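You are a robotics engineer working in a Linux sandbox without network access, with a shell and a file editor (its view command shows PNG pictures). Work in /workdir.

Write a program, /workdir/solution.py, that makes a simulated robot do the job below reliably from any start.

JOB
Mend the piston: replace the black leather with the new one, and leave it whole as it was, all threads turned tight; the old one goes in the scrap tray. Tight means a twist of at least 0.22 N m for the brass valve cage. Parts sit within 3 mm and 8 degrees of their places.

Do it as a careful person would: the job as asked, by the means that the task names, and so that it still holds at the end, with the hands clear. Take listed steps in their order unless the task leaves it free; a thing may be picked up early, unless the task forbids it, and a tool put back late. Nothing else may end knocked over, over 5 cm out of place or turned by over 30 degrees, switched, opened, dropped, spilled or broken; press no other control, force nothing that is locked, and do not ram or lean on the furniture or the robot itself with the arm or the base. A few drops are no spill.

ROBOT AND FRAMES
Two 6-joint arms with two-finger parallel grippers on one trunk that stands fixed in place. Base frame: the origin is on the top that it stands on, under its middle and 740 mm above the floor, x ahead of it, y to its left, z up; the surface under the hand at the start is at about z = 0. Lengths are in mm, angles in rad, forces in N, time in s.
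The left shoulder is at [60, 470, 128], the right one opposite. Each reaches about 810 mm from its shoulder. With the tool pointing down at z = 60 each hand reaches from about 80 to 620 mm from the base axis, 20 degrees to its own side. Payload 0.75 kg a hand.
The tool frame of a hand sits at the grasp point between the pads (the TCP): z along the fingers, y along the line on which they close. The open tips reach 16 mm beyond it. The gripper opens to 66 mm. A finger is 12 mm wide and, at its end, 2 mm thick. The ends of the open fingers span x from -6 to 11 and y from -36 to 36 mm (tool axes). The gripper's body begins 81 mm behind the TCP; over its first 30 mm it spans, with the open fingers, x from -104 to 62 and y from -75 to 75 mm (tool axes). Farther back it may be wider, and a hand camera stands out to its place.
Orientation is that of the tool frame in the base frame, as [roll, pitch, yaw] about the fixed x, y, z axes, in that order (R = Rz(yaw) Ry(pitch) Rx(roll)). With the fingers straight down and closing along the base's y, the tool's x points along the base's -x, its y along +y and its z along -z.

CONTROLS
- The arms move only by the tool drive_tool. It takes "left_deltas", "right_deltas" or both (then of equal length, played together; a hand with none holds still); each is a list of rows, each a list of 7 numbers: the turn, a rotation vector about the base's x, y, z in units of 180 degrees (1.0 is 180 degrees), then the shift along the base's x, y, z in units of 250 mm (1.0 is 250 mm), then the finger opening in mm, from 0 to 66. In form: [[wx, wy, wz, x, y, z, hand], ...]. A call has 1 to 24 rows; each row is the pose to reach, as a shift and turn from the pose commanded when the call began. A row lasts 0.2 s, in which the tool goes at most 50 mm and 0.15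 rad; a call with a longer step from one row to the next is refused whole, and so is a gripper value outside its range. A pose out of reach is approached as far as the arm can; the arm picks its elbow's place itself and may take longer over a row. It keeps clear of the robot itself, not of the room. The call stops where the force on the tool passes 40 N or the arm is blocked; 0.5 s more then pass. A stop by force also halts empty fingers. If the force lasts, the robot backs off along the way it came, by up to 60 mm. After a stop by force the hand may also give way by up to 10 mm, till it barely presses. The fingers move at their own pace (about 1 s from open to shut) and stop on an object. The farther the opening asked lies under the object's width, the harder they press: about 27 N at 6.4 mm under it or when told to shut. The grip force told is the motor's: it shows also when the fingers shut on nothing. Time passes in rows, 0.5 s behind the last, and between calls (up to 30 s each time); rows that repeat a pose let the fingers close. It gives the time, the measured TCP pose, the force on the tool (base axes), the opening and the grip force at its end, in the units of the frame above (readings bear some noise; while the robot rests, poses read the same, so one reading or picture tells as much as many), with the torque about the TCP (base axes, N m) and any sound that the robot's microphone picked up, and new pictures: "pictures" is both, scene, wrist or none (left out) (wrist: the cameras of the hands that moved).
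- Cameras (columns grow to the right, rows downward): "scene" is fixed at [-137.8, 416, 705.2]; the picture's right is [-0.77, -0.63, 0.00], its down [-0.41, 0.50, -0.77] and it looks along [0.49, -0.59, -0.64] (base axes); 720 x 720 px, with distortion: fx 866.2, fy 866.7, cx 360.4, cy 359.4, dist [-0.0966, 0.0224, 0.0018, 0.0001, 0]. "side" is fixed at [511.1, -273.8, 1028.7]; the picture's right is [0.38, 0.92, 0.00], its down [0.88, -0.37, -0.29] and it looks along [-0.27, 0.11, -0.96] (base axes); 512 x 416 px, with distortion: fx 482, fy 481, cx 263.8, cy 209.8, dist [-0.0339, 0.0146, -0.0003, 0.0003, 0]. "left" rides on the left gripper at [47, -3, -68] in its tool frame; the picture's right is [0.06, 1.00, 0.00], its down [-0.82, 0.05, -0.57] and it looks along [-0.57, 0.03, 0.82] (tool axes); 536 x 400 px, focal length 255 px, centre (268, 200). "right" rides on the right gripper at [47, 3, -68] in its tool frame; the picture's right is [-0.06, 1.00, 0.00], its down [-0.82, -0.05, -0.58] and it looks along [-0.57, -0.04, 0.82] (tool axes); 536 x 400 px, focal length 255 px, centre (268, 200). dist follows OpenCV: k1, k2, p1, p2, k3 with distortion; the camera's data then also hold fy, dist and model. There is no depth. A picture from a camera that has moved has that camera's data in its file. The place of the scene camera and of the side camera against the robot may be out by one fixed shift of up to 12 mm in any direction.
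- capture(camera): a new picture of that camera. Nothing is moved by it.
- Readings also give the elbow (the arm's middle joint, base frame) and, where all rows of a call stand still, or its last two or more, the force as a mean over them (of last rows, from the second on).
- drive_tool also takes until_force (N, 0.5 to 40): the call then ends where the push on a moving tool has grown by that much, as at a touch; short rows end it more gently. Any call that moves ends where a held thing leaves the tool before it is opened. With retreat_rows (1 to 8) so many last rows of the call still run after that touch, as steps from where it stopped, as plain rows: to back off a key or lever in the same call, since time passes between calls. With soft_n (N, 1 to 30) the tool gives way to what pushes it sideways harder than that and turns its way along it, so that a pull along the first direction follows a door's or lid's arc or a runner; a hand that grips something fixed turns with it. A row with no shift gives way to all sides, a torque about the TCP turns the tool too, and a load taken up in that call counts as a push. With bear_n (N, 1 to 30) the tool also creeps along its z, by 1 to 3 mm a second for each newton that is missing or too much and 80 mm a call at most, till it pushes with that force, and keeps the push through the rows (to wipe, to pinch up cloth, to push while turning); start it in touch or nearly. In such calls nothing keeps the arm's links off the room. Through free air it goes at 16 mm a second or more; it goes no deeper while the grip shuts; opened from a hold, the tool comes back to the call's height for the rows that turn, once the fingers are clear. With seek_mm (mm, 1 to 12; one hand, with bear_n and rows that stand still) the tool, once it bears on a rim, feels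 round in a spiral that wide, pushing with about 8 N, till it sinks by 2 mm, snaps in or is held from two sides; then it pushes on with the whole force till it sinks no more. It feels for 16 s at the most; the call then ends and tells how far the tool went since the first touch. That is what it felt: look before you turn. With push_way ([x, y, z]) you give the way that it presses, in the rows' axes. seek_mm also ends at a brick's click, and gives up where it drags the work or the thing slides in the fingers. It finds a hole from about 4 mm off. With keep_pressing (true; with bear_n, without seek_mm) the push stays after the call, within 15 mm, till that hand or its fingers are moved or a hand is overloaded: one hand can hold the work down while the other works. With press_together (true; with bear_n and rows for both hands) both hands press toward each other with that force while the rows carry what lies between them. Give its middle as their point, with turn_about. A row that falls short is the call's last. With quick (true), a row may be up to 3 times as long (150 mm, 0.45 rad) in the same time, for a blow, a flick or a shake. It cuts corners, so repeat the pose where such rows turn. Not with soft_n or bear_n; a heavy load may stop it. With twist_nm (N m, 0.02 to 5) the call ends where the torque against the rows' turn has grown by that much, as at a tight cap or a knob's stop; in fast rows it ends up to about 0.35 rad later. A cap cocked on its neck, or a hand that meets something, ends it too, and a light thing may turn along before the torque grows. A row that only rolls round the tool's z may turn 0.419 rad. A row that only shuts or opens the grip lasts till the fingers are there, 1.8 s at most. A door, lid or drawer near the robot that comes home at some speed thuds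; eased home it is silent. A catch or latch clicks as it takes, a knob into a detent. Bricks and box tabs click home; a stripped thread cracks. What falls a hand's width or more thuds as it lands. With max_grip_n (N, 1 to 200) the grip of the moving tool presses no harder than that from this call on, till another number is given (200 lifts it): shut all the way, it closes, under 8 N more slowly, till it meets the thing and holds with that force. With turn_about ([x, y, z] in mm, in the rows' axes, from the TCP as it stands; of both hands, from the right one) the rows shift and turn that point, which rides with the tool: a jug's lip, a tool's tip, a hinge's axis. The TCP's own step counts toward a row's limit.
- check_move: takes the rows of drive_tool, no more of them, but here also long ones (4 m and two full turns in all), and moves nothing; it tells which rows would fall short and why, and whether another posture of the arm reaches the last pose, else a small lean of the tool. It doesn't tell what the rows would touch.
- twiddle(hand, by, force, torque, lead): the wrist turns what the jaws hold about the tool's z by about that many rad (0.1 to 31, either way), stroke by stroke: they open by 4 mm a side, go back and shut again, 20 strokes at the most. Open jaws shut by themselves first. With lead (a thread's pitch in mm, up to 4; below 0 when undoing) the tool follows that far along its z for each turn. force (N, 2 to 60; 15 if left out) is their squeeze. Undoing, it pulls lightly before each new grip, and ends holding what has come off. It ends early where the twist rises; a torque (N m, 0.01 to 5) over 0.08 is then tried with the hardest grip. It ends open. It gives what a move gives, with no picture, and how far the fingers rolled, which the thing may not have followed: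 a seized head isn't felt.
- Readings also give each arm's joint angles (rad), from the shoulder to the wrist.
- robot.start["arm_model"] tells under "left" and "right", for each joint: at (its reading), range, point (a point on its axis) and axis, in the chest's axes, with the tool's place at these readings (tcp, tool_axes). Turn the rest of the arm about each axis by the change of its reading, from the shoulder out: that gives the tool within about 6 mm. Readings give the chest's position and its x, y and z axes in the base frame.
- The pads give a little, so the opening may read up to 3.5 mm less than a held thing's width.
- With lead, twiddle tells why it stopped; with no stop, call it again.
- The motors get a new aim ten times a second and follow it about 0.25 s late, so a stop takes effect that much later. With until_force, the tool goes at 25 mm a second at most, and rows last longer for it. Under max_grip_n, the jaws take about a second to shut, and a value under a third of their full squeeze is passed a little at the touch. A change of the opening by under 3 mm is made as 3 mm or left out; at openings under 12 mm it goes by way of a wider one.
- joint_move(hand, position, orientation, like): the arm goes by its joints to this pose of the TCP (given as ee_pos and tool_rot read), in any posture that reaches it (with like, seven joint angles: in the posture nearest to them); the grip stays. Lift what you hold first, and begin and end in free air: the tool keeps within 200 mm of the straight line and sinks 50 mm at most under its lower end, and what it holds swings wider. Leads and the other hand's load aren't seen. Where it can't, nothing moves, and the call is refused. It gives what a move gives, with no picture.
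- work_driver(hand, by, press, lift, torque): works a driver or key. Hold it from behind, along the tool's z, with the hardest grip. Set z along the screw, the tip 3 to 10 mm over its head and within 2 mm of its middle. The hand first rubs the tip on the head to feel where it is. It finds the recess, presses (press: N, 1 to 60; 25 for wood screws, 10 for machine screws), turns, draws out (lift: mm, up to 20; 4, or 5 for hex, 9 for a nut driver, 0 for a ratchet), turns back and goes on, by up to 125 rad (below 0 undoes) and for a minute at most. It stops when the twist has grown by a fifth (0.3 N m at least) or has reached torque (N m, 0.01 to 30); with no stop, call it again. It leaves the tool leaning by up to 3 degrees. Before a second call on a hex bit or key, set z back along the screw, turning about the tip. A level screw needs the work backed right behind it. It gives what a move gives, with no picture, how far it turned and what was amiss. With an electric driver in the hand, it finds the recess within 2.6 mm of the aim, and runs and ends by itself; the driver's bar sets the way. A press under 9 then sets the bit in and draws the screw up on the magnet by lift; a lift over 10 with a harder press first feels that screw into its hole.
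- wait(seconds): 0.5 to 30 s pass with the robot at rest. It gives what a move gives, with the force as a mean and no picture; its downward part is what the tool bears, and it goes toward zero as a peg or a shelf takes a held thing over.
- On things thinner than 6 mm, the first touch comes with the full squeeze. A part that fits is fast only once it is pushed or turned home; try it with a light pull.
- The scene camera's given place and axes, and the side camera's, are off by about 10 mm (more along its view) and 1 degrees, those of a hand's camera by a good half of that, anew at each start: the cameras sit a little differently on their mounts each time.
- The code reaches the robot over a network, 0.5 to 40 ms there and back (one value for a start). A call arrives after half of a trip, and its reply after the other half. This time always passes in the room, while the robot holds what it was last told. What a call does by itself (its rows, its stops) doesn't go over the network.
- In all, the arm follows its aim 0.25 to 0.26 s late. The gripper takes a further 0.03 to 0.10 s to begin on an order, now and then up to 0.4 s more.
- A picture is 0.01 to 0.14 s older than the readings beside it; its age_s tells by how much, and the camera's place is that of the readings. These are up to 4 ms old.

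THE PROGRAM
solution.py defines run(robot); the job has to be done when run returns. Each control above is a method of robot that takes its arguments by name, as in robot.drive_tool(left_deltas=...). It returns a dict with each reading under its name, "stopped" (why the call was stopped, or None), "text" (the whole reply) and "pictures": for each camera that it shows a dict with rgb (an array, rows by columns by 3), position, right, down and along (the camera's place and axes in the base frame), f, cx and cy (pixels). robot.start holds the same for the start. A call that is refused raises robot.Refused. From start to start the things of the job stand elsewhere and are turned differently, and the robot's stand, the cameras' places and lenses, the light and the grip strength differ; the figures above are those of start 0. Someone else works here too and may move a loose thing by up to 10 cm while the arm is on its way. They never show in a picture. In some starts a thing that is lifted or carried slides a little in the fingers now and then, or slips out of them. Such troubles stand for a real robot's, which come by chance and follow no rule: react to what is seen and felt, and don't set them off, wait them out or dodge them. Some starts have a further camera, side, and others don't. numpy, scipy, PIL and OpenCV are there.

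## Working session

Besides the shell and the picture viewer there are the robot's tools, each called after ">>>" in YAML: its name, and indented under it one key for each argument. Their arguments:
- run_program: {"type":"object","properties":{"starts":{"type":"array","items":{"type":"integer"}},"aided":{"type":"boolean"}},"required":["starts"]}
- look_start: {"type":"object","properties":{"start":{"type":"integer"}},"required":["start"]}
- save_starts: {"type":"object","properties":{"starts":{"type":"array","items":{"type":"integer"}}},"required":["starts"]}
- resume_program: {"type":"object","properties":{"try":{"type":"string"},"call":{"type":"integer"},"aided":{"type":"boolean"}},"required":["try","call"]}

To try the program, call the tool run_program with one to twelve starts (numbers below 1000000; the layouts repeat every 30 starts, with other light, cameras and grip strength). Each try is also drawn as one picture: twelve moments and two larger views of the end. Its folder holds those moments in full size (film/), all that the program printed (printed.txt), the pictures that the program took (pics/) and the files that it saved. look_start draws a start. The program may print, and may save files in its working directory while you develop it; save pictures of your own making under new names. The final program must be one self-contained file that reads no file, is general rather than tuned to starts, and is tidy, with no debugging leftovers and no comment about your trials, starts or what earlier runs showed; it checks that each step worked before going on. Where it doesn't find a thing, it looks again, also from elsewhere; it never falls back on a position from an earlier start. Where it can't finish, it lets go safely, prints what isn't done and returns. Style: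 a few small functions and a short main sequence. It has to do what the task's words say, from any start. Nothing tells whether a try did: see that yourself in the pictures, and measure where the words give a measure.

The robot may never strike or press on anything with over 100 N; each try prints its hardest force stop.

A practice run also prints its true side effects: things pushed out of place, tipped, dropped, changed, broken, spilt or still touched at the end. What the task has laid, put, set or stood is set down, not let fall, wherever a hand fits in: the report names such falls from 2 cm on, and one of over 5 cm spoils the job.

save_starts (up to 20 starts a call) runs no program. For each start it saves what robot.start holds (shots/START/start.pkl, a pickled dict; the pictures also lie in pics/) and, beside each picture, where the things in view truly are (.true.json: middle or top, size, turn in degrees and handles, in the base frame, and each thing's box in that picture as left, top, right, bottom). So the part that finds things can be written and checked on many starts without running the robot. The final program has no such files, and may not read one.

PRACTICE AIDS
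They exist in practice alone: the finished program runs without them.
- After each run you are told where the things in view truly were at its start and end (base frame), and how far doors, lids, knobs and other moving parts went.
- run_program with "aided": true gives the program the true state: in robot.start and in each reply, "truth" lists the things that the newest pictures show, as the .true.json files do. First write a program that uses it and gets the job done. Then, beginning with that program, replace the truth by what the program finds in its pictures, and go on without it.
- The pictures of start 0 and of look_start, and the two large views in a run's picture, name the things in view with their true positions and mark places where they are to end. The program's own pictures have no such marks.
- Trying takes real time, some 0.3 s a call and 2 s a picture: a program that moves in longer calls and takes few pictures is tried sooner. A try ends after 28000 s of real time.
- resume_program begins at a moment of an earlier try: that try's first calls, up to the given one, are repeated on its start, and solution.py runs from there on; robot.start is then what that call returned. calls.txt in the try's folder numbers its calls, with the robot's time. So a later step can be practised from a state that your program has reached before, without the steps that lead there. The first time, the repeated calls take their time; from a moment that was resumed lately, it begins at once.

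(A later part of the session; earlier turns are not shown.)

```bash
cd /workdir && cat src/a_geo.py src/b_parts.py
```

```text
"""Mends the piston: takes it apart, swaps the black leather for the new one, builds it up and tightens it.

Things are found by laying their outlines on the edges in the hand cameras' pictures, so each place
is known in the readings of the arm that handles it. The right arm does the mending and the left
one takes the old leather to the tray. After a failed step the part is looked for and the step is tried again.
"""
from contextlib import suppress

import cv2
import numpy as np
from scipy.spatial import cKDTree
from scipy.spatial.transform import Rotation


class Trouble(Exception):
    """A step that could not be done."""


# ---------------------------------------------------------------- poses (4 x 4, mm and rad)

def frame(place=(0, 0, 0), turn=(0, 0, 0)):
    pose = np.eye(4)
    pose[:3, :3], pose[:3, 3] = Rotation.from_rotvec(turn).as_matrix(), place
    return pose


def up(z):
    return frame((0, 0, z))


def spin(angle):
    return frame(turn=(0, 0, angle))


def tip(angle):
    return frame(turn=(0, angle, 0))


def inv(pose):
    return np.linalg.inv(pose)


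def apply(pose, points):
    return np.asarray(points, float) @ pose[:3, :3].T + pose[:3, 3]


def gap(a, b):
    """Shift and turn, in base axes, that lead from pose a to pose b."""
    return np.r_[b[:3, 3] - a[:3, 3], Rotation.from_matrix(b[:3, :3] @ a[:3, :3].T).as_rotvec()]


def moved(pose, step):
    new = frame(turn=step[3:]) @ pose
    new[:3, 3] = pose[:3, 3] + step[:3]
    return new


def tilt_of(pose):
    return np.arccos(np.clip(pose[2, 2], -1, 1))


def heading_of(pose):
    return np.arctan2(-pose[0, 1], pose[1, 1])


def level(pose):
    """The same place and axis, without any turn about that axis."""
    axis = np.cross([0, 0, 1], pose[:3, 2])
    return frame(pose[:3, 3], axis * tilt_of(pose) / (size(axis) + 1e-12))


def grid(*axes):
    return np.stack(np.meshgrid(*axes), -1).reshape(-1, len(axes)).astype(float)


def span(reach, step):
    return step * np.arange(-(reach // step), reach // step + 1)


size = np.linalg.norm
HERE, DOWN = np.eye(4), np.diag([-1., 1., -1., 1.])


# ---------------------------------------------------------------- shapes, known by their edges

def line(a, b, step=2.5):
    """Points along a straight edge, each with the edge's direction."""
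    a, b = np.array(a, float), np.array(b, float)
    count = max(2, int(size(b - a) / step))
    share = (np.arange(count)[:, None] + .5) / count
    return np.c_[a + (b - a) * share, np.tile((b - a) / size(b - a), (count, 1))]


def loop(corners, z, step=2.5):
    return np.vstack([line((*corners[i - 1], z), (*corners[i], z), step) for i in range(len(corners))])


def circle(radius, z):
    a = np.linspace(0, 2 * np.pi, int(16 + 1.6 * radius), endpoint=False)
    return np.c_[radius * np.cos(a), radius * np.sin(a), z + 0 * a, -np.sin(a), np.cos(a), 0 * a]


class Shape:
    """A round body given by its profile (radius, z), with the rims, walls and lines that show."""

    def __init__(self, profile=(), rims=(), walls=(), lines=(), radius=np.hypot):
        self.walls, self.radius = list(walls), radius
        self.fixed = np.vstack([circle(*rim) for rim in rims] + list(lines))
        self.solid = np.zeros((600, 300), np.uint8)
        if len(profile):
            cv2.fillPoly(self.solid, [np.round(np.array(profile) * 4).astype(np.int32)], 1)
            self.solid = cv2.erode(self.solid, np.ones((5, 5), np.uint8))
        self.middle = np.array([0, 0, self.fixed[:, 2].mean()])

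    def edges(self, eye):
        """The edges that show from the point eye."""
        edges = [self.fixed]
        far, way = np.hypot(*eye[:2]), np.arctan2(eye[1], eye[0])
        for radius, low, high in self.walls:
            if far > radius + 2:
                for a in way + np.array([-1, 1]) * np.arccos(radius / far):
                    x, y = radius * np.cos(a), radius * np.sin(a)
                    edges.append(line((x, y, low), (x, y, high)))
        edges = np.vstack(edges)
        return edges[~self.hides(edges[:, :3], eye)]

    def hides(self, points, eye):
        rays = (eye - points) / size(eye - points, axis=1)[:, None]
        path = points[:, None] + rays[:, None] * np.arange(1., 170, 1.2)[:, None]
        radius = np.minimum(self.radius(path[..., 0], path[..., 1]) * 4, 299).astype(int)
        height = np.clip(path[..., 2] * 4, -1, 599).astype(int)
        return self.solid[height, radius].any(axis=1)


# ---------------------------------------------------------------- pictures

class View:
    """A hand camera's picture, with the camera's pose and what the fingers cover."""

    def __init__(self, picture, camera, covered=None):
        self.image = cv2.GaussianBlur(picture["rgb"].astype(np.float32), (0, 0), .7)
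        self.focus, self.centre = picture["f"], np.array([picture["cx"], picture["cy"]]) - .5
        self.seen_from(camera)
        self.free = np.zeros(self.image.shape[:2], np.float32)
        self.free[4:-4, 4:-4] = 1
        for outline in covered or ():
            cv2.fillPoly(self.free, [np.round(outline).astype(np.int32)], 0)

    def seen_from(self, camera):
        self.camera, self.eye = camera, camera[:3, 3]
        return self

    def pixels(self, points):
        local = (points - self.eye) @ self.camera[:3, :3]
        return self.focus * local[..., :2] / np.maximum(local[..., 2:], 1) + self.centre

    def on_level(self, pixels, z):
        rays = np.c_[(pixels - self.centre) / self.focus, np.ones(len(pixels))] @ self.camera[:3, :3].T
        return self.eye + rays * (z - self.eye[2]) / np.minimum(rays[:, 2:], -.05)

    def at(self, pixels, image=None):
        image = self.image if image is None else image
        flat = np.resize(pixels.astype(np.float32), (1 + pixels.size // 2048, 1024, 2))
        values = cv2.remap(image, flat, None, cv2.INTER_LINEAR, borderMode=cv2.BORDER_REPLICATE)
        values = values.reshape(-1, *image.shape[2:])[:pixels.size // 2]
        return values.reshape(*pixels.shape[:-1], *image.shape[2:])

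    def hull(self, pixels):
        """A mask of the convex area round these pixels."""
        corners = cv2.convexHull(np.round(np.clip(pixels, -3000, 3000)).astype(np.int32))
        return cv2.fillConvexPoly(np.zeros_like(self.free), corners, 1)

    def share(self, mask, points, shifts):
        """For each shift, the share of the points that it brings onto the mask."""
        return self.at(self.pixels(points + shifts[:, None]), mask).mean(axis=1) if len(shifts) else np.zeros(0)

    def stands_out(self, mask, points):
        """How much more the mask fills the outline of these points than a band round it."""
        pixels = self.pixels(points)
        inside, edge, band = (self.hull(pixels.mean(axis=0) * (1 - k) + k * pixels) * self.free for k in (1, 1.1, 1.4))
        return (mask * inside).sum() / (inside.sum() + 1) - (mask * (band - edge)).sum() / ((band - edge).sum() + 1)

    def outline(self, points, ways):
        """Where edge points fall in the picture, and the edge's normal there."""
        pixels = self.pixels(points)
        along = self.pixels(points + .1 * ways) - pixels
        return pixels, along[..., ::-1] * [-1, 1] / (size(along, axis=-1, keepdims=True) + 1e-9)

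    def nearest_edge(self, pixels, normals, reach):
        """Distance along each normal to the likeliest edge, and how clear that edge is."""
        steps = np.arange(-reach - 1, reach + 1.1, .5)
        across = pixels[:, None] + steps[:, None] * normals[:, None]
        along = (normals[:, ::-1] * [1, -1])[:, None]
        shade = sum(self.at(across + k * along) for k in (-1, 0, 1)) / 3
        slope = size((shade[:, 2:] - shade[:, :-2]) / (shade.mean(axis=1, keepdims=True) + 25), axis=2)
        left, mid, right, steps = slope[:, :-2], slope[:, 1:-1], slope[:, 2:], steps[2:-2]
        merit = (mid >= left) * (mid >= right) * np.minimum(mid, .25) * np.exp(-(steps / reach) ** 2)
        best = np.arange(len(pixels)), merit.argmax(axis=1)
        left, mid, right = left[best], mid[best], right[best]
        clear = np.clip(mid / .12, 0, 1) * (merit[best] > .01)
        return steps[best[1]] + np.clip(.25 * (left - right) / np.minimum(left - 2 * mid + right, -1e-6), -1, 1), clear


def visible(view, parts, pose, others=()):
    """Edges of parts [(shape, place in the pose's frame)] that neither they nor others hide."""
    bodies = [(shape, inv(pose @ place)) for shape, place in parts] + [(s, inv(p)) for s, p in others]
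    found = []
    for index, (shape, place) in enumerate(parts):
        edges = shape.edges(apply(bodies[index][1], view.eye))
        edges = np.c_[apply(place, edges[:, :3]), edges[:, 3:] @ place[:3, :3].T]
        for other, back in bodies[:index] + bodies[index + 1:]:
            edges = edges[~other.hides(apply(back @ pose, edges[:, :3]), apply(back, view.eye))]
        found.append(edges)
    return np.vstack(found)


def likely(view, parts, poses, shifts, others=(), count=5):
    """Of the poses, each shifted by each shift, a few unlike ones whose edges meet most contrast."""
    if not len(shifts):
        return []
    scores = []
    for pose in poses:
        edges = visible(view, parts, pose, others)
        edges = edges[::1 + len(edges) // 130]
        points, ways = apply(pose, edges[:, :3]), edges[:, 3:] @ pose[:3, :3].T
        for some in np.array_split(shifts, 1 + len(shifts) // 3000):
            pixels, normals = view.outline(points + some[:, None], ways)
            one, two = view.at(pixels + 2 * normals), view.at(pixels - 2 * normals)
            free = view.at(pixels, view.free)
            contrast = np.minimum(size((one - two) / (one + two + 50), axis=2), .2)
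            scores.append((contrast * free).sum(axis=1) / np.maximum(free.sum(axis=1), .7 * len(edges) + 1e-9))
    marks = np.vstack([apply(place, shape.fixed[::9, :3]) for shape, place in parts])
    chosen, images = [], []
    for index in np.argsort(-np.concatenate(scores))[:400]:
        pose = frame(shifts[index % len(shifts)]) @ poses[index // len(shifts)]
        image = view.pixels(apply(pose, marks))
        if len(chosen) < count and all(size(image - other, axis=1).mean() > 4 for other in images):
            chosen.append(pose)
            images.append(image)
    return chosen


def fit(views, parts, guess, spread, others=(), reaches=(6, 4, 3, 2, 2)):
    """Pose that lays the parts' edges on those in the pictures, and the share that match.

    spread is how far the guess may be out: sideways, in height, in tilt and in turn.
    """
    pivot = frame(np.mean([apply(place, shape.middle) for shape, place in parts], axis=0))
    stiffness = np.diag((.6 / np.array(spread, float)[[0, 0, 1, 2, 2, 3]]) ** 2)
    state, pose = np.zeros(6), guess
    for reach in reaches:
        slopes, misses, clears = [], [], []
        for view in views:
            edges = visible(view, parts, pose, others)
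            points = apply(pose, edges[:, :3])
            pixels, normals = view.outline(points, edges[:, 3:] @ pose[:3, :3].T)
            seen = view.at(pixels, view.free) > .9
            if seen.sum() < 12:
                return guess, 0.
            miss, clear = view.nearest_edge(pixels[seen], normals[seen], reach)
            slope = np.transpose([((view.pixels(points + .01 * axis) - pixels) * normals).sum(axis=1) * 100
                                  for axis in guess[:3, :3].T])
            lever = (points - apply(pose, pivot[:3, 3])) @ guess[:3, :3]
            slopes.append(np.c_[slope, np.cross(lever, slope)][seen])
            misses.append(miss)
            clears.append(clear)
        slope, miss, clear = np.vstack(slopes), np.concatenate(misses), np.concatenate(clears)
        step = np.zeros(6)
        for width in reach * np.array([1, .6, .4, .3, .25, .25]):
            weighted = slope.T * clear / (1 + ((miss - slope @ step) / width) ** 2) ** 2
            step = np.linalg.solve(weighted @ slope + stiffness, weighted @ miss - stiffness @ state)
        state += step
        pose = guess @ pivot @ frame(state[:3], state[3:]) @ inv(pivot)
    return pose, float(np.mean(clear * np.exp(-(miss - slope @ step) ** 2)))


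def search(view, parts, poses, shifts, spread, others=(), count=5):
    """The best fit that starts from one of the likely poses, and its share of matching edges."""
    fits = [fit([view], parts, pose, spread, others) for pose in likely(view, parts, poses, shifts, others, count)]
    return max(fits, key=lambda result: result[1], default=(None, 0.))


# ---------------------------------------------------------------- the things of the job (mm)

def rounded(x, y, radius=0.):
    """Corners of a rectangle of half sides x and y."""
    turns = np.linspace(0, np.pi / 2, 3) if radius else [0]
    return [(sx * (x - radius) + radius * np.cos(a + k * np.pi / 2), sy * (y - radius) + radius * np.sin(a + k * np.pi / 2))
            for k, (sx, sy) in enumerate([(1, 1), (-1, 1), (-1, -1), (1, -1)]) for a in turns]


HEXAGON = [(18.15 * np.cos(a), 18.15 * np.sin(a)) for a in np.arange(6) * np.pi / 3]
CUP = [(14.7, 0), (26, 0), (28, 4), (28, 18), (26, 18), (24, 4), (14.7, 4)]

BLOCK = Shape([(0, 0), (60, 0), (60, 29), (0, 29)], lines=[loop(rounded(44.8, 60), 29, 4), loop(rounded(45, 60), 0, 4)],
              radius=lambda x, y: np.maximum(abs(x) * 4 / 3, abs(y)))
STEM = Shape([(0, 33), (26, 33), (26, 38), (14, 38), (14, 104), (12.5, 106), (0, 106)],
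             rims=[(26, 38), (14, 38)], walls=[(14, 40, 104)])
POPPET = Shape([(0, 0), (12.5, 0), (12.5, 5.5), (5, 5.5), (6.2, 20), (4.8, 21.7), (0, 21.7)],
               rims=[(12.4, 0), (12.5, 3.1), (12.5, 5.3), (6.2, 20.1), (4.8, 21.7)])
LEATHER = Shape(CUP, rims=[(28, 18), (26.1, 18), (14.7, 4), (14.7, 0), (28, 3.9)])
WORN = Shape(CUP, rims=[(27.7, 17.5), (14.7, 4), (14.7, 0), (28, 3.5)])
RING = Shape([(14.6, 0), (22.5, 0), (22.5, 25), (21.4, 26), (15.4, 26), (14.6, 25)],
             rims=[(22.5, 24.9), (21.4, 26), (14.5, 25.1), (15.3, 26), (14.9, 0), (22.5, .8)], walls=[(22.5, 1, 25)])
CAGE = Shape([(14.5, 0), (22.5, 0), (22.5, 37), (14.5, 37), (14.5, 65), (21.6, 65), (21.6, 69), (16.5, 69),
              (16.5, 89), (0, 89), (0, 60), (14.5, 60)],
             rims=[(5.8, 89), (21.6, 68.9), (21.6, 65), (22.4, 37.3), (22.5, .5)], walls=[(22.5, 1, 37)],
             lines=[loop(HEXAGON, 89, 2)] + [line((*corner, 70), (*corner, 88)) for corner in HEXAGON])
TRAY = Shape(lines=[loop(rounded(70, 55, 12), 30, 5)])


SOCKET, POPPET_SEAT, STEM_TOP, CAGE_TOP = 22., 106., 128., 170.
LEAFLET_LEAN = .35


class Part:
    """A loose part: its look, its seat on the piston, how it is gripped, and its pose on the table."""

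    def __init__(self, name, shape, colour, seat, grip, waist, widths, squeeze, flips=False):
        self.name, self.shape, self.colour, self.seat, self.flips = name, shape, colour, seat, flips
        self.grip, self.waist, self.widths, self.squeeze = grip, waist, widths, squeeze
        self.pose = None

    def fits(self, opening):
        return self.widths[0] < opening < self.widths[1]

    def place(self):
        return apply(self.pose, self.shape.middle)

    def resting(self, tilt):
        """Its pose when it touches level ground with its top tipped that far ahead."""
        pose = tip(tilt) @ frame(-self.shape.middle)
        return up(-apply(pose, self.shape.fixed[:, :3])[:, 2].min()) @ pose

    def in_hand(self, slant=0.):
        """Its pose in the tool frame, gripped from above or, at a slant to its axis, by the waist."""
        if not slant:
            return inv(frame((0 if self.shape is CAGE else 2, 0, self.grip)) @ DOWN)
        return inv(up(self.waist) @ tip(-slant) @ DOWN @ frame((-3, 0, -8)))


def box(*sides, step=15):
    """Points that fill a box with these (least, greatest) x, y and z."""
    return grid(*(np.linspace(low, high, 1 + int(np.ceil((high - low) / step))) for low, high in sides))


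def post(x, y, radius, height):
    return np.vstack([circle(radius, z)[::2, :3] + [x, y, 0] for z in np.linspace(0, height, 2 + height // 12)])


HAND = np.vstack([box((-6, 10), (-38, 38), (0, 16)), box((-25, 15), (-58, 58), (-25, -25)),
                  box((-35, 25), (-78, 78), (-50, -50)), box((25, 85), (-35, 35), (-45, -45)),
                  box((-104, 62), (-75, 75), (-81, -81), step=22), box((-104, 85), (-75, 75), (-140, -140), step=40)])
BLOCK_BULK = np.vstack([box((-45, 45), (-60, 60), (5, 29), step=8), box((-12, 12), (-85, 85), (0, 5), step=8)])
TRAY_BULK = box((-85, 85), (-70, 70), (0, 35))
```

```bash
cd /workdir && cat src/c_arm.py; sed -n 1,200p src/d_job.py
```

```text
# ---------------------------------------------------------------- an arm with its hand and camera

JOINTS = [0, 1, 3, 4, 5, 6]
OPEN = 66.


def finger_lines(width, side, margin=0.):
    """Corners of a finger's outline in the tool frame: inner edge, tip, outer edge."""
    y = side * (width / 2 - margin)
    back, front = np.array([-1.7 - margin, y, 16 + margin]), np.array([8.3 + margin, y, 16 + margin])
    outer = front + [0, side * (1.55 + 2 * margin), 0]
    return back + 70 * np.array([-.354, side * .096, -1]), back, front, outer, outer + 28 * np.array([.2, side * .44, -1])


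def rows_between(start, end):
    """Poses that lead from start to end in steps that one row may take."""
    step = gap(start, end)
    count = int(1 + max(size(step[:3]) / 45, size(step[3:]) / .135))
    return [moved(start, step * row / count) for row in range(1, count + 1)]


class Arm:
    def __init__(self, robot, side):
        self.robot, self.side = robot, side
        model, chest = robot.start["arm_model"][side], np.array(robot.start["chest position"])
        self.zero, self.limits = np.array(model["at"])[JOINTS], np.array(model["range"])[JOINTS]
        self.pivots, self.axes = np.array(model["point"])[JOINTS] + chest, np.array(model["axis"])[JOINTS]
        self.tool = frame(model["tcp"] + chest, Rotation.from_matrix(np.transpose(model["tool_axes"])).as_rotvec())
        self.shoulder, self.skew = self.pivots[0, :2], np.zeros(3)
        self.read(robot.start)
        self.aim, self.goal, self.opening, self.held = self.told, self.pose, OPEN, None
        self.sag, self.free_sag, self.way, self.drag = np.zeros(6), np.zeros(6), np.zeros(3), 7.
        sign = self.mirror = 1 if side == "right" else -1
        axes = [[-.0598 * sign, .9982, 0], [-.8167, -.0489 * sign, -.575], [-.574, -.0344 * sign, .8182]]
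        self.mount = frame((47, 2.8 * sign, -68.1), Rotation.from_matrix(np.transpose(axes)).as_rotvec())

    def read(self, reply):
        """Takes the readings: the hand's pose as the motors tell it, and with its true lean."""
        turn = Rotation.from_euler("xyz", reply[self.side + "_tool_rot"])
        self.told = frame(reply[self.side + "_ee_pos"], turn.as_rotvec())
        self.pose = self.turned(self.told, self.skew)
        self.joints = self.solve(self.told, np.array(reply[self.side + "_joint angles"])[JOINTS])
        self.width, self.force, self.torque = (reply[self.side + key] for key in ("_grip_width", "_contact_force", "_torque"))
        self.reply = reply

    def turned(self, pose, turn):
        """The pose, turned on the spot about axes that swing with the shoulder."""
        return moved(pose, np.r_[0, 0, 0, apply(spin(self.bearing(pose[:3, 3])), turn)])

    def trim(self, upright):
        """Learns the hand's true lean from a thing that stands upright; gives that thing's pose anew."""
        before = self.pose
        self.skew = self.skew + apply(spin(-self.bearing(before[:3, 3])), np.cross(upright[:3, 2], [0, 0, 1]))
        self.read(self.reply)
        return self.pose @ inv(before) @ upright

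    def forward(self, joints):
        """Tool pose at these joint angles, and its rate of change with each."""
        chain, pivots, axes = np.eye(4), [], []
        for pivot, axis, angle in zip(self.pivots, self.axes, joints - self.zero):
            pivots.append(apply(chain, pivot))
            axes.append(chain[:3, :3] @ axis)
            link = frame(turn=axis * angle)
            link[:3, 3] = pivot - link[:3, :3] @ pivot
            chain = chain @ link
        pose = chain @ self.tool
        return pose, np.c_[np.cross(axes, pose[:3, 3] - np.array(pivots)), axes].T

    def solve(self, goal, joints):
        for _ in range(40):
            pose, rates = self.forward(joints)
            step = np.linalg.lstsq(rates, gap(pose, goal), rcond=None)[0]
            joints = joints + step * min(1, .3 / (abs(step).max() + 1e-9))
            if abs(step).max() < 1e-4:
                break
        return joints

    def bearing(self, place):
        """Direction from the shoulder to a place: the hand's heading there with the wrist in the middle."""
        return np.arctan2(*(place[:2] - self.shoulder)[::-1])

    def posture(self, goal):
        bearing = self.bearing(goal[:3, 3])
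        roll = (bearing - np.arctan2(goal[1, 1], goal[0, 1]) + 1.5 * np.pi) % (2 * np.pi) - np.pi
        return self.solve(goal, np.array([self.mirror * bearing, .3, 1., 0, 1.6, self.mirror * roll]))

    def reaches(self, goal):
        """Whether the arm gets there within its limits, with elbow and wrist bent and clear of the shoulder."""
        goal = self.turned(goal, -self.skew)
        joints = self.posture(goal)
        inside = (joints > self.limits[:, 0] + .08) & (joints < self.limits[:, 1] - .08)
        clear = size(apply(goal, (0, 0, -180))[:2] - self.shoulder) > 140 or goal[2, 3] > 200
        return inside.all() and clear and min(joints[[2, 4]]) > .48 and size(gap(self.forward(joints)[0], goal)) < 1

    def eased(self, goal):
        """The goal, with the fingers leaning out or in as far as the arm needs to reach it."""
        across = spin(self.bearing(goal[:3, 3]))[:3, 1]
        for lean in sorted(span(.86, .05), key=abs):
            pose = moved(goal, np.r_[0, 0, 0, -lean * across])
            if self.reaches(pose):
                return pose
        raise Trouble("a place is out of reach")

    def drive(self, aims, **options):
        steps = [gap(self.aim, aim) for aim in aims]
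        rows = [[*(step[3:] / np.pi).tolist(), *(step[:3] / 250).tolist(), float(self.opening)] for step in steps]
        try:
            self.read(self.robot.drive_tool(**{self.side + "_deltas": rows, "pictures": "none", **options}))
        except self.robot.Refused as refusal:
            raise Trouble(refusal) from refusal
        self.aim = self.told if self.reply["stopped"] else aims[-1]
        if self.reply["stopped"]:
            raise Trouble(self.reply["stopped"])
        if "out of reach" in self.reply["text"] or size(gap(self.told, self.aim)[:3]) > 50:
            self.aim = moved(self.told, self.sag)
            raise Trouble("a move fell short")

    def led(self, pose, joints):
        """The command that brings the hand to rest at pose, against the arm's sag and friction."""
        friction = np.array([.0013, .004 + 1.2e-5 * size(pose[:2, 3] - self.shoulder), .0065])
        return moved(pose, self.sag + self.forward(joints)[1][:, :3] @ (self.way * friction))

    def move(self, goal, pace=30., gain=1.):
        """Goes straight to goal; that share of what is missed is added to the sag."""
        self.goal, goal, start, first = goal, self.turned(goal, -self.skew), self.told, self.joints
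        step = gap(start, goal)
        last = self.posture(goal if size(step[3:]) > .012 else frame(step[:3]) @ start)
        last[:3] = np.where(((last - first)[:3] * self.way <= 0) & (abs(last - first)[:3] < .002), first[:3], last[:3])
        step = gap(start, self.forward(last)[0])
        count = int(1 + max(size(step[:3]) / pace, abs(last - first).max() / .08))
        joints, aims = first, [self.aim]
        for share in np.arange(1, count + 1) / count:
            pose = self.forward(first + share * (last - first))[0]
            pose[:3, 3] = start[:3, 3] + share * step[:3]
            before, joints = joints, self.solve(pose, joints)
            self.way = np.where(abs(joints - before)[:3] > .0019 / count, np.sign(joints - before)[:3], self.way)
            if len(aims) == 1:
                aims += rows_between(aims[-1], self.led(start, first))
            aims += rows_between(aims[-1], self.led(pose, joints))
        for index in range(1, len(aims), 24):
            self.drive(aims[index:index + 24])
        self.sag = np.clip(self.sag + gain * gap(self.told, pose), *np.outer([-1, 1], [25] * 3 + [.08] * 3))
        if gain == 1:
            self.free_sag = self.sag

    def creep(self, goal, pace=4.):
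        """A short move near or in touch with something, in which no sideways push can build up."""
        self.move(goal, pace, .7)
        self.sag = self.free_sag + np.clip(self.sag - self.free_sag, *np.outer([-1, 1], [2, 2, 25, .02, .02, .02]))

    def settle(self, goal, within=1.5):
        """Moves till the hand is that near to goal."""
        for _ in range(4):
            self.move(goal, 16)
            miss = gap(self.pose, goal)
            if size(miss[:3]) < within and size(miss[3:]) < max(.015, within / 100):
                break

    def travel(self, goal, height, within=2.):
        """Up to a safe height, across, and down to goal."""
        if size(goal[:2, 3] - self.pose[:2, 3]) > 15 or size(gap(self.pose, goal)[3:]) > .3:
            for pose in (self.pose, goal):
                if pose[2, 3] < height - 5:
                    self.move(self.eased(up(height - pose[2, 3]) @ pose))
        self.settle(self.eased(goal), within)

    def lower(self, goal, step, push=7.):
        """Goes on down from the last goal to this one in short steps; False where it meets that push."""
        back = gap(goal, self.goal)
        for share in np.linspace(1, 0, int(2 + size(back[:3]) / step))[1:]:
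            sag = self.sag
            self.creep(moved(goal, share * back))
            lag = self.pose[2, 3] - self.goal[2, 3]
            if lag > .8 and self.force[2] > self.drag + push * (1 if lag < 2.5 else .5):
                self.sag = sag
                self.move(self.pose, gain=0)
                return False
            if lag < 1:
                self.drag += .3 * (max(self.force[2], 3) - self.drag)
        return True

    def roll(self, angle, **options):
        """Turns the hand about its own axis, anticlockwise from above, by the last joint alone."""
        count = int(1 + abs(angle) / .18)
        self.drive([self.aim @ spin(-angle * row / count) for row in range(1, count + 1)], **options)

    def grip(self, opening, force=200):
        self.opening = opening
        self.drive([self.aim], max_grip_n=force)
        return self.width

    def slant(self):
        """Angle between the fingers and the axis of the part that they hold."""
        return tilt_of(DOWN @ self.held)

    def release(self, opening=OPEN):
        self.held = None
        self.grip(opening)

    def look(self):
        self.drive([self.aim], pictures="wrist")
        picture = self.reply["pictures"][self.side]
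        lens = View(picture, self.mount)
        covered = []
        for side in (-1, 1):
            outline = lens.pixels(np.array(finger_lines(self.width, side, .9)))
            covered.append(np.vstack([outline, outline[-1] + [side * 600, 60], [outline[0, 0] + side * 600, 900]]))
        return View(picture, self.pose @ self.mount, covered)

    def calibrate(self, picture):
        """Finds how the camera sits on the hand from where the open fingers show."""
        lines = []
        for side in (-1, 1):
            root, back, front, outer, top = finger_lines(OPEN, side)
            lines += [line((root + back) / 2, back, 2), line(back, front, 1.2), line(outer, top, 1.5)]
        shifts = grid(span(16, .8), span(16, .8), span(32, 2)) @ self.mount[:3, :3].T
        pose, match = search(View(picture, self.mount), [(Shape(lines=lines), HERE)], [HERE], shifts,
                             (5, 5, .008, .008), count=8)
        if match > .8:
            self.mount = inv(pose) @ self.mount
        return match > .8


# ---------------------------------------------------------------- what is on the bench, and where

GOOD, SURE = .45, .65  # shares of a shape's edges that a picture has to show


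def tones(view):
    """Warmth and brightness of each pixel."""
    logs = np.log(view.image + 10)
    return np.dstack([logs[..., 0] - logs[..., 2], logs.mean(axis=2)])


def best(results):
    return max(results, key=lambda result: result[1], default=(None, 0.))


def floor(place):
    """The table's pose under a place."""
    return frame((*place[:2], 0))


def flat(pose):
    """The pose, put level on the table."""
    return floor(pose[:3, 3]) @ spin(heading_of(pose))


def hand_for(pose, heading, held, lift=0.):
    """Tool pose that brings a part, held so, lift mm above pose."""
    return level(pose) @ spin(heading) @ up(lift) @ inv(held)


def nearest_flat(pose, heading):
    """The heading nearest to this one in which the fingers meet two flats of the cage's head."""
    return heading + (heading_of(pose) - heading + np.pi / 6) % (np.pi / 3) - np.pi / 6


class Bench:
    def __init__(self, robot):
        self.right, self.left = Arm(robot, "right"), Arm(robot, "left")
        leather = dict(grip=21, waist=11, widths=(47, 60), squeeze=10)
        self.worn = Part("black leather", WORN, "black", seat=38, **leather)
        self.new = Part("new leather", LEATHER, "warm", seat=38, flips=True, **leather)
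        self.upper = Part("upper leather", LEATHER, "warm", seat=68, flips=True, **leather)
        self.ring = Part("spacer ring", RING, "warm", seat=42, grip=34, waist=15, widths=(38, 48), squeeze=18)
        self.cage = Part("valve cage", CAGE, "warm", seat=72, grip=90, waist=81, widths=(27, 48), squeeze=200)
        self.parts = [self.worn, self.new, self.ring, self.upper, self.cage]
        self.stack = [self.worn, self.ring, self.upper, self.cage]
        self.piston = self.tray = None
        self.leaflet, self.table = np.zeros((0, 3)), {}

    def model(self, *without):
        """The piston's shapes with their places on it."""
        parts = [(BLOCK, HERE), (STEM, HERE)] + [(part.shape, up(part.seat)) for part in self.stack if part not in without]
        return parts if self.cage in self.stack else parts + [(POPPET, up(POPPET_SEAT))]

    def bodies(self, *without):
        return [(shape, self.piston @ place) for shape, place in self.model(*without)]

    def height_of(self, pose):
        return (inv(self.piston) @ pose)[2, 3]

    def safe(self, part=None):
        """Height of the TCP at which the hand, with this part, clears the piston and the loose parts."""
        return (CAGE_TOP if self.cage in self.stack else STEM_TOP) + 24 + (part.grip if part else 16)

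    def bulks(self, but):
        """Points on the piston, on its block and on each loose part but that one."""
        column = post(0, 0, 28, int(CAGE_TOP if self.cage in self.stack else STEM_TOP))
        loose = [apply(part.pose, part.shape.fixed[:, :3]) for part in self.parts if part.pose is not None and part is not but]
        return [apply(self.piston, column), apply(self.piston, BLOCK_BULK), *loose]

    def obstacles(self, but):
        """A tree of points on all things but that part."""
        robot = [post(*arm.shoulder, *bulk) for arm in (self.right, self.left) for bulk in ((105, 12), (70, 250))]
        return cKDTree(np.vstack([post(0, 0, 55, 300), *robot, self.leaflet, apply(self.tray, TRAY_BULK), *self.bulks(but)]))

    def crowding(self, part, poses):
        """How far, up to 40 mm and more where it is all round, things reach toward the hand in each pose."""
        points = np.array([apply(pose, HAND) for pose in poses])
        return size(np.maximum(0, 40 - self.obstacles(part).query(points, distance_upper_bound=40)[0]), 8, axis=1)

    def roomiest(self, arm, part, options):
        """Of the options (cost, tool pose, ...), the cheapest within reach, with crowding as a further cost."""
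        costs = self.crowding(part, [option[1] for option in options]) + [option[0] for option in options]
        for index in np.argsort(costs):
            if arm.reaches(options[index][1]) and arm.reaches(options[index][1] @ up(-45)):
                return options[index][1:]
        raise Trouble(f"the {part.name} is out of reach")

    # ---- seeing

    def overview(self, arm, bearing, radius):
        """A picture of the table from high up, that way and that far from the shoulder."""
        arm.travel(frame((*arm.shoulder, 335), (0, 0, bearing)) @ frame((radius, 0, 0)) @ tip(.2) @ DOWN, 290, 15)
        view = arm.look()
        self.table.setdefault(arm, np.median(tones(view)[:260, 130:410][view.free[:260, 130:410] > 0], axis=0))
        return view

    def masks(self, arm, view):
        """Where the picture shows the leaflet and, off it, something warm in colour or black."""
        warmth, light = np.moveaxis(tones(view) - self.table[arm], 2, 0)
        white = cv2.morphologyEx((light - 1.5 * warmth > .85) * view.free, cv2.MORPH_OPEN, np.ones((9, 9)))
        patches = cv2.findContours(white.astype(np.uint8), cv2.RETR_EXTERNAL, cv2.CHAIN_APPROX_SIMPLE)[0]
        patches = [patch[:, 0] for patch in patches if cv2.contourArea(patch) > 2000]
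        paper = view.hull(np.vstack(patches)) if patches else 0 * white
        hue, bare = warmth + .3 * light, view.free * (1 - paper)
        return {"paper": paper, "warm": (hue > .24) * bare, "black": ((light < -.4) & (hue < -.15)) * bare}

    def note_leaflet(self, view):
        pixels = np.argwhere(self.masks(self.right, view)["paper"][::4, ::4])[:, ::-1] * 4.
        cells = np.unique(np.round(view.on_level(pixels, 0) / 15) * 15, axis=0)
        cells = cells[size(cells, axis=1) < 750]
        self.leaflet = np.vstack([self.leaflet] + [cells + [LEAFLET_LEAN * z, 0, z] for z in range(10, 280, 20)])

    def spot_piston(self, view):
        """Pose of the piston, found by its block, and how well it matches."""
        middle, shifts = frame((280, -150, 0)), grid(span(260, 3), span(330, 3), [0])
        shifts = shifts[view.share(self.masks(self.right, view)["warm"], apply(middle, circle(38, 29)[::4, :3]), shifts) > .6]
        poses = [middle @ spin(angle) for angle in np.arange(-12, 12) * np.pi / 24]
        return best(fit([view], self.model(self.cage), pose, (6, 8, .04, .1), [(CAGE, pose @ up(self.cage.seat))])
                    for pose in likely(view, [(BLOCK, HERE)], poses, shifts, count=8))

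    def spot_tray(self, view, near, reach, turn):
        """Pose of the tray near a place, and how well it matches."""
        poses = [near @ spin(angle) for angle in span(turn, np.pi / 24)]
        return search(view, [(TRAY, HERE)], poses, grid(span(reach, 4), span(reach, 4), [0]), (6, 8, .03, .1))

    def spot(self, arm, view, part, ground, reach, toppled=True):
        """Pose of a part within reach of a place on the ground, standing or toppled, and how well it matches."""
        mask = self.masks(arm, view)[part.colour]
        for points in self.bulks(part) if arm is self.right else ():
            mask = mask * (1 - view.hull(view.pixels(points)))
        step = size(view.eye - ground[:3, 3]) / 130
        shifts = grid(span(reach, step), span(reach, step), span(7, 3.5))
        shifts = shifts[view.share(mask, apply(ground, box((-20, 20), (-20, 20), (14, 14))), shifts) > .2]
        core = circle(*{CAGE: (11, 80), RING: (18.5, 25)}.get(part.shape, (25, 17)))[::4, :3]
        stances = [(0, turn) for turn in np.arange(6 if part is self.cage else 1) * np.pi / 18]
        if toppled:
            turns = heading_of(HERE if part.pose is None else part.pose) + np.arange(48) * np.pi / 24
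            stances += [(np.pi, 0)] * part.flips + [(np.pi / 2, turn) for turn in turns]
        results = []
        for tilt, turn in stances:
            lying = tilt == np.pi / 2
            if lying and best(results)[1] > SURE:
                break
            pose = ground @ spin(turn) @ part.resting(tilt)
            some = shifts[view.share(mask, apply(pose, core), shifts) > .55]
            pose, match = search(view, [(part.shape, HERE)], [pose], some, (5, 6, .15, .15) if lying else (5, 6, .02, .1), count=4)
            if match and view.stands_out(mask, apply(pose, part.shape.fixed[:, :3])) > .35:
                results.append((pose, match - .1 * (tilt > 0)))
        return best(results)

    def find(self, arm, part, last):
        """Looks for a loose part, first from above its last place and then from all round."""
        radius, results = size(last[:2] - arm.shoulder), []
        for aside, back in [(0, 100), (.35, 170), (-.35, 170), (.35, 30), (-.35, 30), (.8, 100), (-.8, 100)]:
            view = self.overview(arm, arm.bearing(last) + aside, np.clip(radius - back, 200, 400))
            results.append(self.spot(arm, view, part, floor(view.on_level(np.array([[268, 170.]]), 0)[0]), 300))
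            if best(results)[1] > SURE - .04 * len(results):
                part.pose = best(results)[0]
                return
        raise Trouble(f"the {part.name} was not found")

    def find_tray(self):
        """Looks round till the tray shows, and gives its pose."""
        for bearing, radius in [(-.8, 340), (-.5, 340), (-1.05, 340), (-.65, 390), (-.8, 240), (-.2, 300)]:
            near = frame((*self.left.shoulder, 0), (0, 0, bearing)) @ frame((radius + 120, 0, 0))
            pose, match = self.spot_tray(self.overview(self.left, bearing, radius), near, 230, np.pi / 2)
            if match > .78:
                return flat(pose)
        raise Trouble("the scrap tray was not found")

    def tray_heading(self):
        """The left hand's heading in which the fingers open along the tray's long side."""
        heading = heading_of(self.tray) + np.pi / 2
        return heading - np.pi * np.round((heading - self.left.bearing(self.tray[:3, 3])) / np.pi)

    def look_past(self, arm):
        """A picture in which a leather in the hand counts as covered, like the fingers."""
        view = arm.look()
        if arm.held is not None:
            view.free *= 1 - view.hull(view.pixels(apply(arm.pose @ arm.held, post(0, 0, 32, 20))))
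        return view

    def vantage(self, height):
        """The left hand's pose at that height from which the tray and its surroundings show best."""
        arm, view, options = self.left, self.look_past(self.left), []
        rim = apply(self.tray, np.vstack([TRAY.fixed[:, :3], TRAY.fixed[:, :3] * [1.3, 1.3, 1]]))
        for offset in grid(np.arange(-300, 1, 20), span(60, 30), [height]):
            pose = floor(self.tray[:3, 3]) @ spin(arm.bearing(self.tray[:3, 3])) @ frame(offset) @ DOWN
            shown = view.at(view.pixels(apply(arm.pose @ inv(pose), rim)), view.free).mean()
            options.append((.12 * size(offset[:2]) - 100 * shown, pose))
        return self.roomiest(arm, self.worn, options)[0]

    def see_tray(self):
        """Looks at the tray from near by till it shows where it was last seen; an empty hand takes its pose anew."""
        arm = self.left
        for height in (170, 220, 260, 170, 220):
            arm.travel(self.vantage(height), self.safe(self.worn), 5)
```

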